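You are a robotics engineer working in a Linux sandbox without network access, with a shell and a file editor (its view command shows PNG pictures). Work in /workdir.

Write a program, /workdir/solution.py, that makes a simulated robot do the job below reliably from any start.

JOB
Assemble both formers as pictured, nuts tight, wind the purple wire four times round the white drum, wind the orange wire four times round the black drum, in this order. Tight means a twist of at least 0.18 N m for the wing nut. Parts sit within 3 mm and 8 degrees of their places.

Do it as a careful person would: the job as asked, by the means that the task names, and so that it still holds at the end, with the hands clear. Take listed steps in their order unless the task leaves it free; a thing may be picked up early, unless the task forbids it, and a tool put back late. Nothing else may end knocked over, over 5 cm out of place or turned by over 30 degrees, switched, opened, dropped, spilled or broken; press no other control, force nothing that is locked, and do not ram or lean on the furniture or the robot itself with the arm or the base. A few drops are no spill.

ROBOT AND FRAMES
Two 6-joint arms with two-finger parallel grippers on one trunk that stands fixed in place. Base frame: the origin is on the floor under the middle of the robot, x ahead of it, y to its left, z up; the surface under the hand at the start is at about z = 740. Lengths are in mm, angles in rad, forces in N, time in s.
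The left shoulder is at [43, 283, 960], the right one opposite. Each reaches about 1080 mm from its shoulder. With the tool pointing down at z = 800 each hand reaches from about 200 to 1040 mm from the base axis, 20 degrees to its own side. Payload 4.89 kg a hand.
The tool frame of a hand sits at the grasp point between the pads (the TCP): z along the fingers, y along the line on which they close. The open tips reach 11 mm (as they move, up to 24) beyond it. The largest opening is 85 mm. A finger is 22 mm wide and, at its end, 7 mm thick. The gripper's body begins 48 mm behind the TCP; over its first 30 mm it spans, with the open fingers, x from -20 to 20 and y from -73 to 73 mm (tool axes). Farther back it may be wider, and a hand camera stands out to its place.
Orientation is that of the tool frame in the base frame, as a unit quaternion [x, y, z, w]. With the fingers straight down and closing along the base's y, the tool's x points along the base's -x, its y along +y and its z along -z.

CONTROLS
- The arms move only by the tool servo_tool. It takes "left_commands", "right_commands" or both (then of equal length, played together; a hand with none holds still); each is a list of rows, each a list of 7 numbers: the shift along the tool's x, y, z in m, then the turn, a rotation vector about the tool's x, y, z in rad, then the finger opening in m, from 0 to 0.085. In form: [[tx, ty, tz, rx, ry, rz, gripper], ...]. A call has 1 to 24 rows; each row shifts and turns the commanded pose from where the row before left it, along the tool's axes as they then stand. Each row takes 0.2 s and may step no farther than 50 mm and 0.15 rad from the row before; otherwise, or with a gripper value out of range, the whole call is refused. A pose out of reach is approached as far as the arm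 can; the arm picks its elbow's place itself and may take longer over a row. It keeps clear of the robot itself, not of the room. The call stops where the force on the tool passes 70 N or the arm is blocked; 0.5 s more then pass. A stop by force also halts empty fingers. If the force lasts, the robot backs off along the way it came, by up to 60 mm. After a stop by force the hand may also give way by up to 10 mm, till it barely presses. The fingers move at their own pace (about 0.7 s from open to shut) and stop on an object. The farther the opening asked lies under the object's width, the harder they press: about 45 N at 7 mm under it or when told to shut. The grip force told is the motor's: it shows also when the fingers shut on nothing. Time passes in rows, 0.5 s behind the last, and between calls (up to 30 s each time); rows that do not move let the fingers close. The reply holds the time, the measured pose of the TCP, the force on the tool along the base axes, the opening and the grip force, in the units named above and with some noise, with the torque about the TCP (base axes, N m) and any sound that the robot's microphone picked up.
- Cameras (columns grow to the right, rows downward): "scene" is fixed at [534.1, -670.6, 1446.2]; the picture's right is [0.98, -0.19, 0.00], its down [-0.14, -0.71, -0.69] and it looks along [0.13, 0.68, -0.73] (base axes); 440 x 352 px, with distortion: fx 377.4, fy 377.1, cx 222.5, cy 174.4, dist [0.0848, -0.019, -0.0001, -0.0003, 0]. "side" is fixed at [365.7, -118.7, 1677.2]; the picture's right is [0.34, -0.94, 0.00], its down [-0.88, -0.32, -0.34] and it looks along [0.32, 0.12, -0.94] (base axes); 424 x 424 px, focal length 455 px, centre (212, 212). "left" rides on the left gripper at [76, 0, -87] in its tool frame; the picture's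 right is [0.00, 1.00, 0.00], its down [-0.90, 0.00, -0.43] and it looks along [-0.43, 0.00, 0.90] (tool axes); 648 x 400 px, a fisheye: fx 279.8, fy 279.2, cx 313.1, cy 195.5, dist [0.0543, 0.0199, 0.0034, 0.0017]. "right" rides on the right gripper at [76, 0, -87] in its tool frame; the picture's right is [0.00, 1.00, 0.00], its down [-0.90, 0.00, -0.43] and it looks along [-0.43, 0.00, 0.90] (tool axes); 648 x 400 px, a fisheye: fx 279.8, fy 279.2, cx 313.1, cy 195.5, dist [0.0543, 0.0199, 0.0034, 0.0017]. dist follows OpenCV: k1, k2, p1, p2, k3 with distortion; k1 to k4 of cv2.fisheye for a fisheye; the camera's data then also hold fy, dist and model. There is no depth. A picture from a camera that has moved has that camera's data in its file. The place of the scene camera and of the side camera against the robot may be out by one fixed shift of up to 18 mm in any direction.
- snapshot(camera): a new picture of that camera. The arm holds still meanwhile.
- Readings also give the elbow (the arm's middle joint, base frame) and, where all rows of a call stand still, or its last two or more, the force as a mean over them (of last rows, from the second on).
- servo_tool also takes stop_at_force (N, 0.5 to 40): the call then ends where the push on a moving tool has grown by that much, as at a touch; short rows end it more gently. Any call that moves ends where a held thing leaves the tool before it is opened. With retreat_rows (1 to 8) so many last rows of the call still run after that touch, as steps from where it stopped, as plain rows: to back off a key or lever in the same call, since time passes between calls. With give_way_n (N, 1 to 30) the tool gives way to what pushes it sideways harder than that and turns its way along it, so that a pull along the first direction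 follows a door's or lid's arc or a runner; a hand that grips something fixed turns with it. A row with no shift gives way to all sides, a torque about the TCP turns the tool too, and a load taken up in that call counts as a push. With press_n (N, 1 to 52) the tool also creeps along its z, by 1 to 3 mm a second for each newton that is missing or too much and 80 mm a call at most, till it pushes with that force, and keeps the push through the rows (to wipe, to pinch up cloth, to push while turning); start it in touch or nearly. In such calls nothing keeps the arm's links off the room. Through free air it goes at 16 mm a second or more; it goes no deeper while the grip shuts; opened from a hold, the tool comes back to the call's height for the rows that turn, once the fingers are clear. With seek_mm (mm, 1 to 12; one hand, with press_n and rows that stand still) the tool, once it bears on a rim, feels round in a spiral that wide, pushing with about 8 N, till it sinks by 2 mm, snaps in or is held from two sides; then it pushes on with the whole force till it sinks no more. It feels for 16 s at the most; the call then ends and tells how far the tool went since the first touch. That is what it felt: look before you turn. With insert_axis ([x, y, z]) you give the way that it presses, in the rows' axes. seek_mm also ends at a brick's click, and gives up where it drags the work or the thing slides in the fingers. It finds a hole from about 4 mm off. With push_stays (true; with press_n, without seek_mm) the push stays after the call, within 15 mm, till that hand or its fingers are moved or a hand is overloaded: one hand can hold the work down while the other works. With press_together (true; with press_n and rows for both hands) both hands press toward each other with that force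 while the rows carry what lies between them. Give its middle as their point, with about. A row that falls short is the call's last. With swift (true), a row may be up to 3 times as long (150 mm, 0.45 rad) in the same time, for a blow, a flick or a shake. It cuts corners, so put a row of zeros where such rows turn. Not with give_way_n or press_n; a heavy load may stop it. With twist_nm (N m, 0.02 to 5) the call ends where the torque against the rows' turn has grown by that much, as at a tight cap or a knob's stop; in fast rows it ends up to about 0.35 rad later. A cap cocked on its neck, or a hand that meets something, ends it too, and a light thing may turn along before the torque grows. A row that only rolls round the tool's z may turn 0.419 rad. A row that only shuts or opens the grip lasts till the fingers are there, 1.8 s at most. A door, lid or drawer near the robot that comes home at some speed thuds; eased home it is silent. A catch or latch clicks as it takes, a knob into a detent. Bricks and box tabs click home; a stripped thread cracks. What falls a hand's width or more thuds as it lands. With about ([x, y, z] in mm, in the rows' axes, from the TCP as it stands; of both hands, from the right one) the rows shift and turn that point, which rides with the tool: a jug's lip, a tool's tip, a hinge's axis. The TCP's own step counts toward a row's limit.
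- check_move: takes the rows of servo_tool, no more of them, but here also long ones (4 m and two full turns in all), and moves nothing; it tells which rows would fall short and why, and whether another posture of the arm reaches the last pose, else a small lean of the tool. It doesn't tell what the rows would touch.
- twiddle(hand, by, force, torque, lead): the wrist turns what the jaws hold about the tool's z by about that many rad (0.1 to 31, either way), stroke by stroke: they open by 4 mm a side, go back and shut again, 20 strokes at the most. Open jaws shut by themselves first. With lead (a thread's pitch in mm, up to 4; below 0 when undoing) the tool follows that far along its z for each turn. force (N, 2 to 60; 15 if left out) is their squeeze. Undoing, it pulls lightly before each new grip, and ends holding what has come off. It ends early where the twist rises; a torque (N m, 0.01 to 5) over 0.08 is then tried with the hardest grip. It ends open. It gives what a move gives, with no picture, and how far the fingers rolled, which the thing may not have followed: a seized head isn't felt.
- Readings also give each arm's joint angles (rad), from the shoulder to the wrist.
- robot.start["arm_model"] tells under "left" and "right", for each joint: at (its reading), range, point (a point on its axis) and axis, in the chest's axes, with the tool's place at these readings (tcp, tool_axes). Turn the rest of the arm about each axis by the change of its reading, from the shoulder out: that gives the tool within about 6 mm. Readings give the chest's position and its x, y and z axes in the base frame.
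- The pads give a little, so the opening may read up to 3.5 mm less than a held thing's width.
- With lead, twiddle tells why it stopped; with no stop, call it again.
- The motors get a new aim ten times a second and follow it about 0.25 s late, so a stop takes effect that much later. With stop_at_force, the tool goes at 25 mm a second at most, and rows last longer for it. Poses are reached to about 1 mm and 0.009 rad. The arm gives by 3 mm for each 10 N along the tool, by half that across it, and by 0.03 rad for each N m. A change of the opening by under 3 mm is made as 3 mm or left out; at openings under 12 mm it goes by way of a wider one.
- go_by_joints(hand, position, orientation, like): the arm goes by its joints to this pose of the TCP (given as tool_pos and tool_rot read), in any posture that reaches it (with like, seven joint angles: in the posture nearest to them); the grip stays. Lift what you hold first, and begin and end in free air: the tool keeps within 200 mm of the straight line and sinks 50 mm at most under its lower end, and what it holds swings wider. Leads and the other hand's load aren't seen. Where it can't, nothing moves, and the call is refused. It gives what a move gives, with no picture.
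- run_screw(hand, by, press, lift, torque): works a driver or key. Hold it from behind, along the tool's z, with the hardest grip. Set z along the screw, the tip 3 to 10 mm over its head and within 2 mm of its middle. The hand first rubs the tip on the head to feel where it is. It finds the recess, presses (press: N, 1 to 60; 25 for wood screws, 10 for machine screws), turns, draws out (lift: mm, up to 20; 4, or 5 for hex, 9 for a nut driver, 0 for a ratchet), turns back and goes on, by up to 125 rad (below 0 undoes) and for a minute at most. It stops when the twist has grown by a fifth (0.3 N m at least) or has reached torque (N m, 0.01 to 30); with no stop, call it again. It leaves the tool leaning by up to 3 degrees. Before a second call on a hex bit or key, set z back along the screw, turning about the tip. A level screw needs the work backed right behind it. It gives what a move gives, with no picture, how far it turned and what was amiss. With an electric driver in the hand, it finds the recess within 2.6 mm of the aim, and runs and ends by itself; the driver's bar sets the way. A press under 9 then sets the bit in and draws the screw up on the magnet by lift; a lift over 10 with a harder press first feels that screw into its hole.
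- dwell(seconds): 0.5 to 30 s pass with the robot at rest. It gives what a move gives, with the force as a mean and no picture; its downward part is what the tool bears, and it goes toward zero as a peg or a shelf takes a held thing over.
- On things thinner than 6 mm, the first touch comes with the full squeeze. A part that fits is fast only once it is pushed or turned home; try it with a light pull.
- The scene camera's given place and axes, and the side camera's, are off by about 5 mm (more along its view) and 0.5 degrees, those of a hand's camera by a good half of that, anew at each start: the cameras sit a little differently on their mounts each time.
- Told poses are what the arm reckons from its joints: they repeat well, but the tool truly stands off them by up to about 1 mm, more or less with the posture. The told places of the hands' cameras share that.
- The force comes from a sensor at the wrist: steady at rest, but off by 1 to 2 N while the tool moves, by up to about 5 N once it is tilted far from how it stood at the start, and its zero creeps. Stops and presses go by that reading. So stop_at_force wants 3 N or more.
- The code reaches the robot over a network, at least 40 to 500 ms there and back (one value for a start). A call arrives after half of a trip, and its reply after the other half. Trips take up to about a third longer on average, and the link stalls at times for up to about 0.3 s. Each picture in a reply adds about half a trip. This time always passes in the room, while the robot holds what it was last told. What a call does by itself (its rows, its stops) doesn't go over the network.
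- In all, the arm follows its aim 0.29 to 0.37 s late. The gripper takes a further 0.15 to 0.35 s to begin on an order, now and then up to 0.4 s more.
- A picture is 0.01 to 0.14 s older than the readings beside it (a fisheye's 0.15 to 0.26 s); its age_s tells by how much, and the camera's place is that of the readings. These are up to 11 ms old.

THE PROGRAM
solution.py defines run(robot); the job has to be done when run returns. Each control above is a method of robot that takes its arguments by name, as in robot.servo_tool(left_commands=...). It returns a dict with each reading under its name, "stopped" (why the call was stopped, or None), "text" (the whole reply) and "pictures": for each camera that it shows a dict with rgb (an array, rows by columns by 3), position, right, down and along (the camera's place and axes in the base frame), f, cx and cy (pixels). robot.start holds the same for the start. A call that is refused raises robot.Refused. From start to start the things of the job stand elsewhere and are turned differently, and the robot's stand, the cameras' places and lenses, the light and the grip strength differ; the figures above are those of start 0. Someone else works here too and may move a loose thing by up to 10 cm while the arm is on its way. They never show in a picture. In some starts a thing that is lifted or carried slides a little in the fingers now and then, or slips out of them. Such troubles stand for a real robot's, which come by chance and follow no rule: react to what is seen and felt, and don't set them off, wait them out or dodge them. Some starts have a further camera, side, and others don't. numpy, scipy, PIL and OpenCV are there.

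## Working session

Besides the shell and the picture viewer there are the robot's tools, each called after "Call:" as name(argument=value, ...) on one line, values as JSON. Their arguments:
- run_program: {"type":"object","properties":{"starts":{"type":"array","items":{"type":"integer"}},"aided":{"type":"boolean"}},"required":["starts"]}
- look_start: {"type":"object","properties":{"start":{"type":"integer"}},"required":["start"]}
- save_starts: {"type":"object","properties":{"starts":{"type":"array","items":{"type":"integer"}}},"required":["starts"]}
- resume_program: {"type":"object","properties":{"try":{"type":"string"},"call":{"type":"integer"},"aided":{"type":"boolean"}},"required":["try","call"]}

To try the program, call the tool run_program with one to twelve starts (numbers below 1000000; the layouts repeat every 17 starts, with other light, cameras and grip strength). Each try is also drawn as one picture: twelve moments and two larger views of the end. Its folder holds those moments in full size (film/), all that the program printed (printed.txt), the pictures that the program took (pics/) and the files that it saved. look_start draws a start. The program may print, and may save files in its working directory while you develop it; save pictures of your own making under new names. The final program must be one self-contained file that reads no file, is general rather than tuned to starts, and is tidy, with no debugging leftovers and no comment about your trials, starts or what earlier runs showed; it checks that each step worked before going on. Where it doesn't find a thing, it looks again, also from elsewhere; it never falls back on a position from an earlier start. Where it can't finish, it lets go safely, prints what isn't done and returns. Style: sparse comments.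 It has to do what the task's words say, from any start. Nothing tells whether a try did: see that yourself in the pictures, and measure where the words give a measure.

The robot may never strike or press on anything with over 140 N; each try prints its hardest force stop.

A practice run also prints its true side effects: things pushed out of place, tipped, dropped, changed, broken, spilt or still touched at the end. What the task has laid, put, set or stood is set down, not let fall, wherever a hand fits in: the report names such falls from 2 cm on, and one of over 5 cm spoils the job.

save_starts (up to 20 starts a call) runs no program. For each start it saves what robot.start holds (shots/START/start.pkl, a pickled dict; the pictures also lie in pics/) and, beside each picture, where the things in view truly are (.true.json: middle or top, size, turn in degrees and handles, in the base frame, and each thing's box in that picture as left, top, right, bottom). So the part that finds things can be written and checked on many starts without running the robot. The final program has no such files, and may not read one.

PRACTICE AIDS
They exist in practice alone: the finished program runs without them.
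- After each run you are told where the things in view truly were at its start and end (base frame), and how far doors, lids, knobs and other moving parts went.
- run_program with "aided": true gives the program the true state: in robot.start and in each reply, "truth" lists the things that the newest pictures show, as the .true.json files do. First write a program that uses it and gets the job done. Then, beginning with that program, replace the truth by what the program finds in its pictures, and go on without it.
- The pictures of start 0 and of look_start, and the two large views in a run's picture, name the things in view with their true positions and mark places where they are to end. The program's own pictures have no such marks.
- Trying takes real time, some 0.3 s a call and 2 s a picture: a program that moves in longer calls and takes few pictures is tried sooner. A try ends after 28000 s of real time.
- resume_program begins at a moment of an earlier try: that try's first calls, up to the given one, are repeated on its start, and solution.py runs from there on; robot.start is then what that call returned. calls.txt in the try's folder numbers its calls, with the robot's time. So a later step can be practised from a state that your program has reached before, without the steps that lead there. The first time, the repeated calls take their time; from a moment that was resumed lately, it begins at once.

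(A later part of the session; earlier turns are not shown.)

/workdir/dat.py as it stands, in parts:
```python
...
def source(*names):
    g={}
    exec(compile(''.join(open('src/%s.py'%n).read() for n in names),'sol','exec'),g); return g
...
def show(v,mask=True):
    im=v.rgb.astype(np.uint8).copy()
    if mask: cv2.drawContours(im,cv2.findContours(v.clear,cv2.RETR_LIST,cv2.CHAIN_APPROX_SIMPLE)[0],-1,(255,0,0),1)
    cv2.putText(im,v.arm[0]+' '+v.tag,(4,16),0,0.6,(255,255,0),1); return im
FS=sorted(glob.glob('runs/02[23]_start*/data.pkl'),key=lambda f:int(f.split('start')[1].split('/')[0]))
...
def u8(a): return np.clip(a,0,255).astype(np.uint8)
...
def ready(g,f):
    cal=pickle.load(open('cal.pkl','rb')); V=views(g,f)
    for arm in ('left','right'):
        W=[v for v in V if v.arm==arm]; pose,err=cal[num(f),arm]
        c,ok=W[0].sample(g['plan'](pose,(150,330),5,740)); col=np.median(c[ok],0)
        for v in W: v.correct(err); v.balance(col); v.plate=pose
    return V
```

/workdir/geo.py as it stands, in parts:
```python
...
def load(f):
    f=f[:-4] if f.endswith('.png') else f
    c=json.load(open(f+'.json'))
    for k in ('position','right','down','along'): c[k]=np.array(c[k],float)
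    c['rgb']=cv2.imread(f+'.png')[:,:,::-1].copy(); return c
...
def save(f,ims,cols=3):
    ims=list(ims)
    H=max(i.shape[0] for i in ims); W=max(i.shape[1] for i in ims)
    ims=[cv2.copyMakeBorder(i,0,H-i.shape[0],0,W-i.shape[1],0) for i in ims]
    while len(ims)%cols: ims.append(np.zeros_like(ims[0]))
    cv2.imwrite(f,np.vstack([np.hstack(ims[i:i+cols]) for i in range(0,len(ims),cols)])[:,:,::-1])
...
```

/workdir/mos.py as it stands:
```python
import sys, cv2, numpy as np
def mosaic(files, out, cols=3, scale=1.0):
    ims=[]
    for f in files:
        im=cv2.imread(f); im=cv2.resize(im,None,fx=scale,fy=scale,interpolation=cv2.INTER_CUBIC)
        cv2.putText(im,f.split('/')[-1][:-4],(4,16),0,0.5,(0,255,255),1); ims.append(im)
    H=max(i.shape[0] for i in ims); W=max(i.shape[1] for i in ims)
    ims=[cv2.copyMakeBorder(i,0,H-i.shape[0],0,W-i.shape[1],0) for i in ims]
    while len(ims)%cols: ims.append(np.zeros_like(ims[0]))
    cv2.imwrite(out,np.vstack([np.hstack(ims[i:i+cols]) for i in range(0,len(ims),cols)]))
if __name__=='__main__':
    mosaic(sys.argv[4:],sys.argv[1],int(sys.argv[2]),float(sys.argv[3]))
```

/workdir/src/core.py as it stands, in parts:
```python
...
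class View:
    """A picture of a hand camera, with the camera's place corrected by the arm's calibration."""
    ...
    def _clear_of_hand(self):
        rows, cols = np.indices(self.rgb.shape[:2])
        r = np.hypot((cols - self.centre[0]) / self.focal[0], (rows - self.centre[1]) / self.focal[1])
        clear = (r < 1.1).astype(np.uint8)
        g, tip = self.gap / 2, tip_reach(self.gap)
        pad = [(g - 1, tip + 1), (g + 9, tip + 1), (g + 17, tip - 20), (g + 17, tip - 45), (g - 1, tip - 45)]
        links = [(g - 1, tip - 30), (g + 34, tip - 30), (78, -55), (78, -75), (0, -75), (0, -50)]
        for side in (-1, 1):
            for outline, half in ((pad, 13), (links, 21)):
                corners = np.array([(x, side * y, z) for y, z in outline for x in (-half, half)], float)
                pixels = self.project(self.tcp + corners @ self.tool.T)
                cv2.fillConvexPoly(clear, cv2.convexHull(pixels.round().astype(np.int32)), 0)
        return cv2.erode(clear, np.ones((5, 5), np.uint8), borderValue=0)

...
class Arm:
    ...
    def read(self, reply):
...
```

View /workdir/v/a.png

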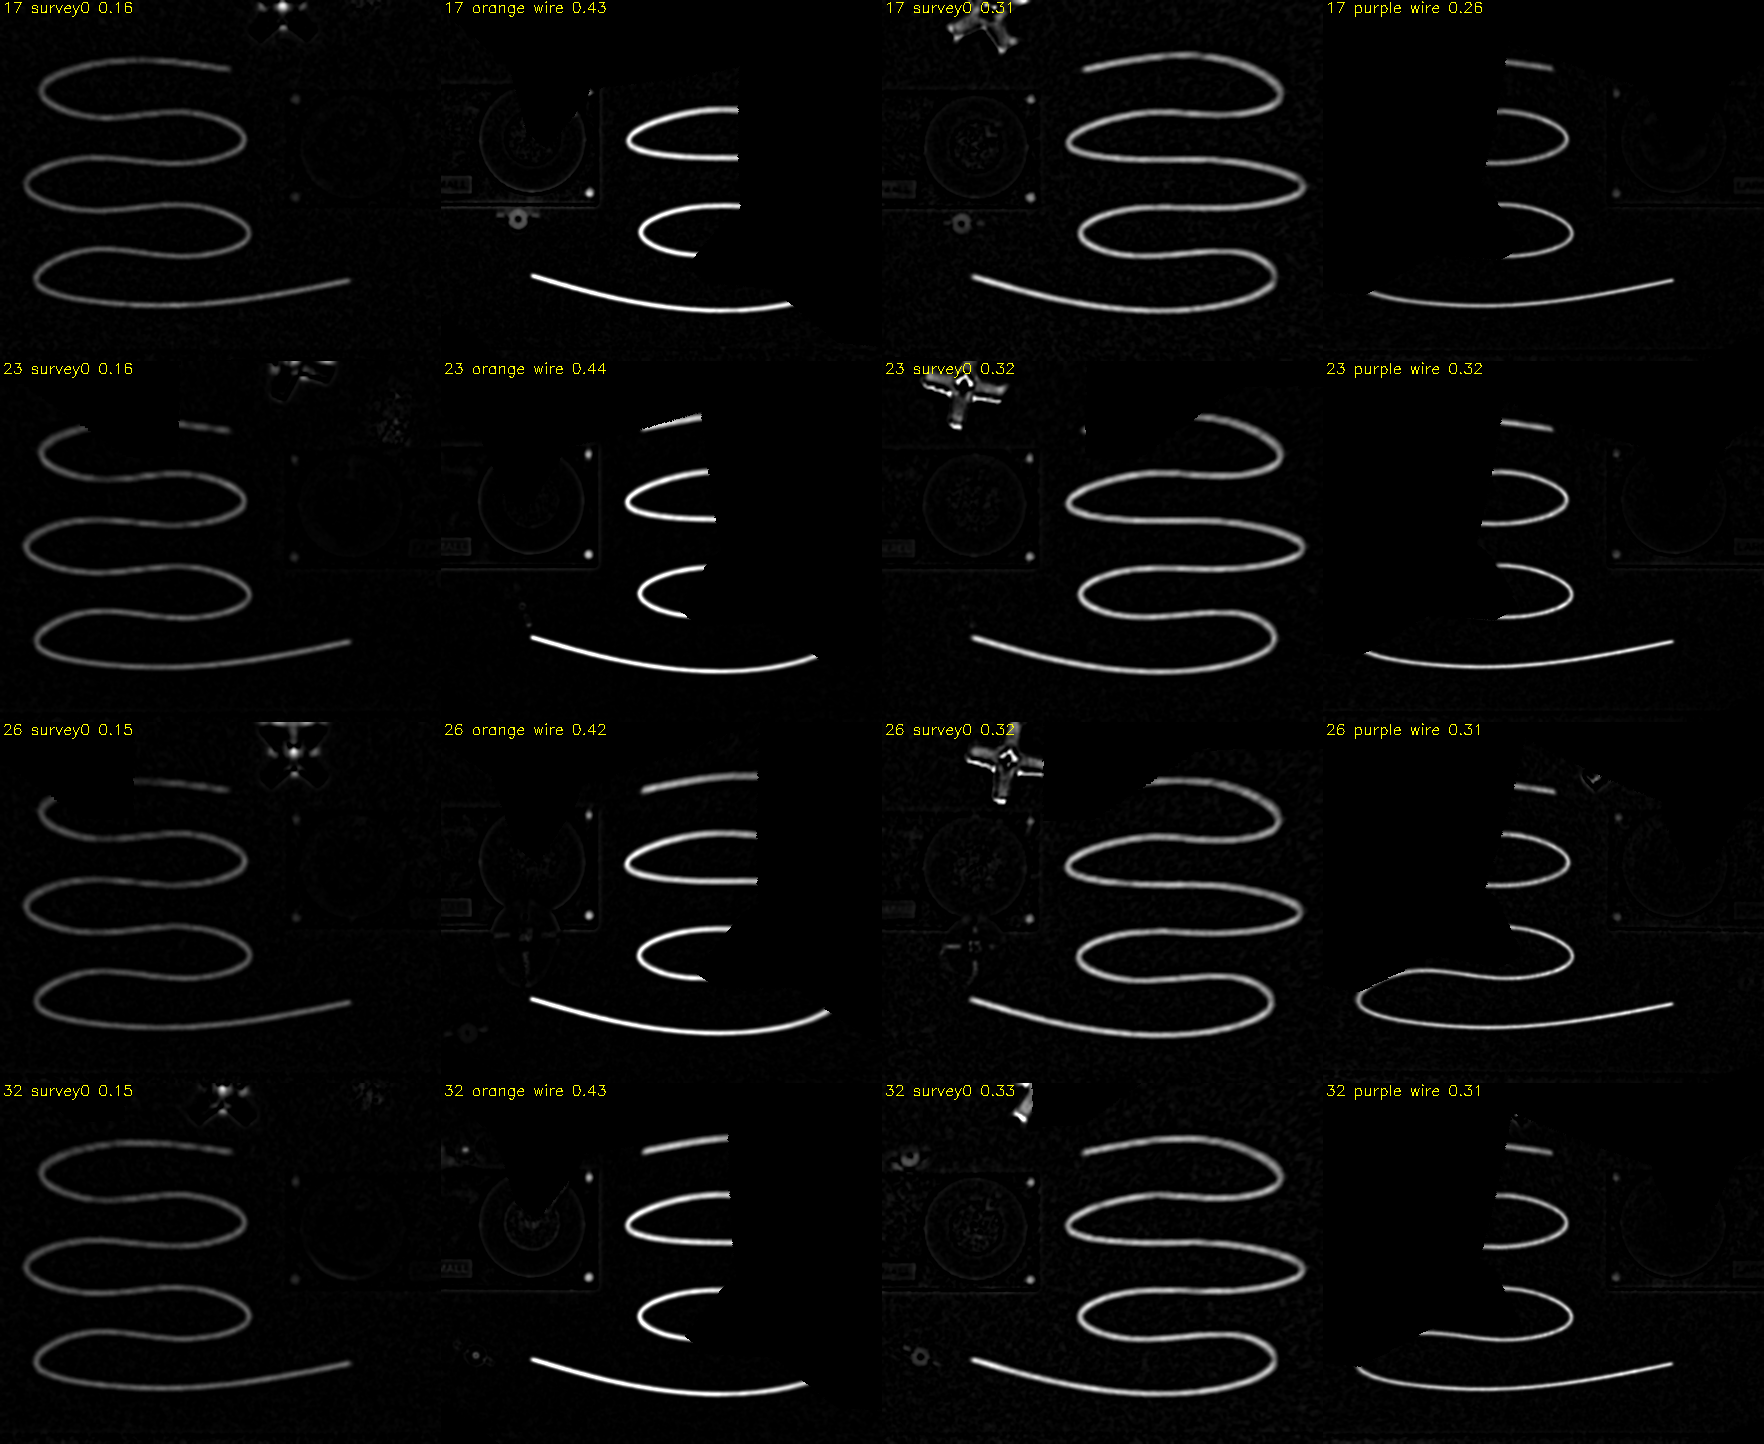

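```bash
cd /workdir && ls runs/00[3-7]_start0/pics/*left.png | tr '\n' ' '; echo; head -c 1500 runs/007_start0/calls.txt
```

```text
runs/003_start0/pics/000_left.png runs/003_start0/pics/007_left.png runs/003_start0/pics/010_left.png runs/003_start0/pics/013_left.png runs/003_start0/pics/015_left.png runs/003_start0/pics/019_left.png runs/003_start0/pics/022_left.png runs/003_start0/pics/025_left.png runs/003_start0/pics/027_left.png runs/003_start0/pics/030_left.png runs/003_start0/pics/035_left.png runs/003_start0/pics/037_left.png runs/003_start0/pics/042_left.png runs/004_start0/pics/000_left.png runs/004_start0/pics/042_left.png runs/004_start0/pics/045_left.png runs/004_start0/pics/047_left.png runs/004_start0/pics/049_left.png runs/004_start0/pics/062_left.png runs/004_start0/pics/065_left.png runs/004_start0/pics/068_left.png runs/004_start0/pics/074_left.png runs/005_start0/pics/000_left.png runs/005_start0/pics/006_left.png runs/005_start0/pics/008_left.png runs/005_start0/pics/012_left.png runs/005_start0/pics/015_left.png runs/005_start0/pics/018_left.png runs/005_start0/pics/023_left.png runs/005_start0/pics/026_left.png runs/005_start0/pics/029_left.png runs/005_start0/pics/032_left.png runs/005_start0/pics/035_left.png runs/005_start0/pics/039_left.png runs/005_start0/pics/041_left.png runs/005_start0/pics/043_left.png runs/005_start0/pics/047_left.png runs/005_start0/pics/050_left.png runs/005_start0/pics/052_left.png runs/006_start0/pics/000_left.png runs/006_start0/pics/011_left.png runs/006_start0/pics/015_left.png runs/006_start0/pics/019_left.png runs/006_start0/pics/021_left.png runs/006_start0/pics/029_left.png runs/006_start0/pics/034_left.png runs/006_start0/pics/037_left.png runs/006_start0/pics/040_left.png runs/006_start0/pics/043_left.png runs/006_start0/pics/048_left.png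 runs/006_start0/pics/052_left.png runs/006_start0/pics/054_left.png runs/006_start0/pics/056_left.png runs/006_start0/pics/060_left.png runs/006_start0/pics/063_left.png runs/006_start0/pics/065_left.png runs/007_start0/pics/000_left.png runs/007_start0/pics/081_left.png runs/007_start0/pics/083_left.png runs/007_start0/pics/086_left.png runs/007_start0/pics/088_left.png runs/007_start0/pics/091_left.png runs/007_start0/pics/096_left.png runs/007_start0/pics/098_left.png runs/007_start0/pics/102_left.png runs/007_start0/pics/104_left.png runs/007_start0/pics/106_left.png runs/007_start0/pics/109_left.png runs/007_start0/pics/111_left.png runs/007_start0/pics/114_left.png runs/007_start0/pics/119_left.png runs/007_start0/pics/121_left.png 
1 1.7 s servo_tool
2 4.3 s servo_tool
3 4.5 s snapshot
4 5.9 s servo_tool
5 6.0 s snapshot
6 7.2 s servo_tool
7 7.4 s snapshot
8 8.6 s servo_tool
9 8.7 s snapshot
10 9.9 s servo_tool
11 12.3 s servo_tool
12 12.4 s snapshot
13 14.0 s servo_tool
14 15.9 s servo_tool
15 17.0 s servo_tool
16 17.1 s snapshot
17 19.2 s servo_tool
18 28.7 s servo_tool
19 28.9 s snapshot
20 30.5 s servo_tool
21 31.7 s servo_tool
22 31.9 s snapshot
23 33.6 s servo_tool
24 33.8 s snapshot
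25 35.2 s servo_tool
26 35.4 s snapshot
27 36.5 s servo_tool
28 36.7 s snapshot
29 37.8 s servo_tool
30 38.0 s snapshot
31 39.1 s servo_tool
32 41.9 s servo_tool
33 42.0 s snapshot
34 43.4 s servo_tool
35 45.6 s servo_tool
36 46.7 s servo_tool
37 46.8 s snapshot
38 49.0 s servo_tool
39 53.9 s servo_tool
40 54.0 s snapshot
41 55.6 s servo_tool
42 56.9 s servo_tool
43 57.0 s snapshot
44 58.8 s servo_tool
45 59.0 s snapshot
46 60.3 s servo_tool
47 60.5 s snapshot
48 61.8 s servo_tool
49 62.0 s snapshot
50 63.2 s servo_tool
51 63.3 s snapshot
52 64.5 s servo_tool
53 66.8 s servo_tool
54 67.0 s snapshot
55 68.6 s servo_tool
56 70.3 s servo_tool
57 71.4 s servo_tool
58 71.6 s snapshot
59 73.8 s servo_tool
60 91.6 s servo_tool
61 91.8 s snapshot
62 93.9 s servo_tool
63 95.2 s servo_tool
64 96.2 s servo_tool
65 96.4 s snapshot
66 98.3 s servo_tool
67 100.8 s servo_tool
68 101.0 s snapshot
69 102.2 s servo_tool
70 102.4 s snapshot
71 103.7 s servo_tool
72 103.9 s snapshot
73 105.1 s servo_tool
74 105.2 s snapshot
75 106.4 s se
```

```bash
cd /workdir && python mos.py v/a.png 3 1.0 runs/006_start0/pics/0{19,34,37,54,56}_left.png runs/007_start0/pics/{086,088,098,102}_left.png
```

```text
(no output)
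```

View /workdir/v/a.png

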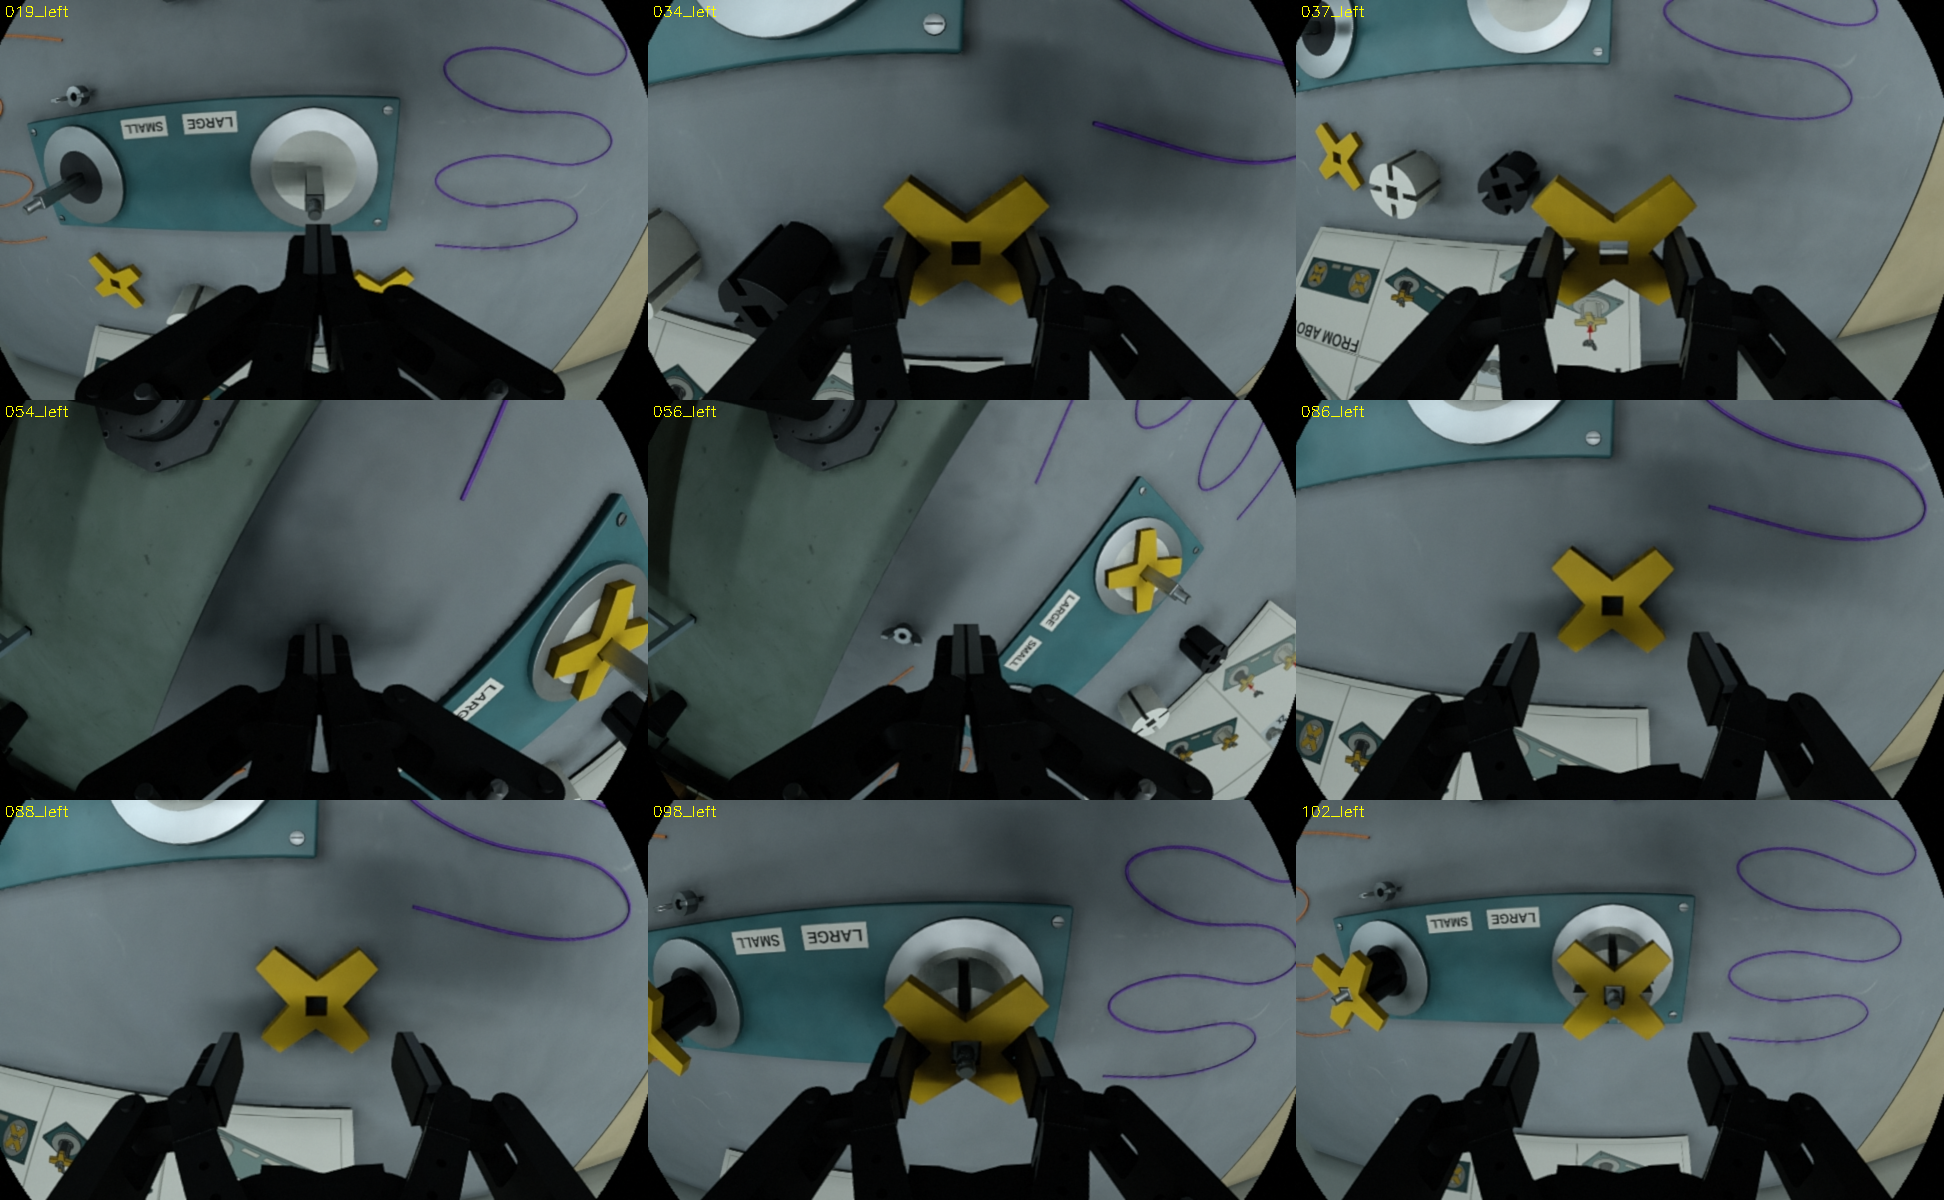

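```bash
cd /workdir && python - <<'EOF'
s=open('src/core.py').read()
a=s.index("        pad = [(g - 1"); b=s.index("        for side in (-1, 1):")
s=s[:a]+"""        pad = [(g, tip), (g + 8, tip), (g + 15, tip - 18), (g + 15, tip - 39), (g, tip - 39)]
        inner = [(g + 4, tip - 39), (g + 16, tip - 39), (26, -75), (8, -75)]
        outer = [(g + 10, tip - 38), (g + 30, tip - 42), (68, -72), (30, -72)]
        palm = [(0, -55), (30, -55), (30, -75), (0, -75)]
"""+s[b:]
s=s.replace("((pad, 13), (links, 21))","((pad, 12), (inner, 20), (outer, 15), (palm, 21))")
open('src/core.py','w').write(s)
EOF
cat > t9.py <<'EOF'
from dat import *
from geo import load
g=source('core','vision'); globals().update({k:v for k,v in g.items() if not k.startswith('__')})
ims=[]
for f,gap in (('006_start0/pics/019',0),('006_start0/pics/037',48.5),('007_start0/pics/086',70)):
    c=load('runs/'+f+'_left'); A=np.array([c['right'],c['down'],c['along']]).T
    C=np.array([[0,1,0],[-0.9023,0,-0.4311],[-0.4311,0,0.9023]]).T; R=A@C.T
    arm=types.SimpleNamespace(pos=c['position']-R@np.array([76.4,0,-86.8]),rot=R,gap=gap,camera_error=np.zeros(6),table_colour=np.full(3,125.))
    v=View(c,arm); v.arm='l'; v.tag=''; v.rgb=u8(v.rgb*1.5).astype(np.float32); ims.append(show(v))
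for f in FS[1:14:5]:
    V=ready(g,f); ims.append(show(V[1])); ims.append(show([v for v in V if v.arm=='right'][1]))
save('v/a.png',ims,3)
EOF
python t9.py
```

```text
(no output)
```

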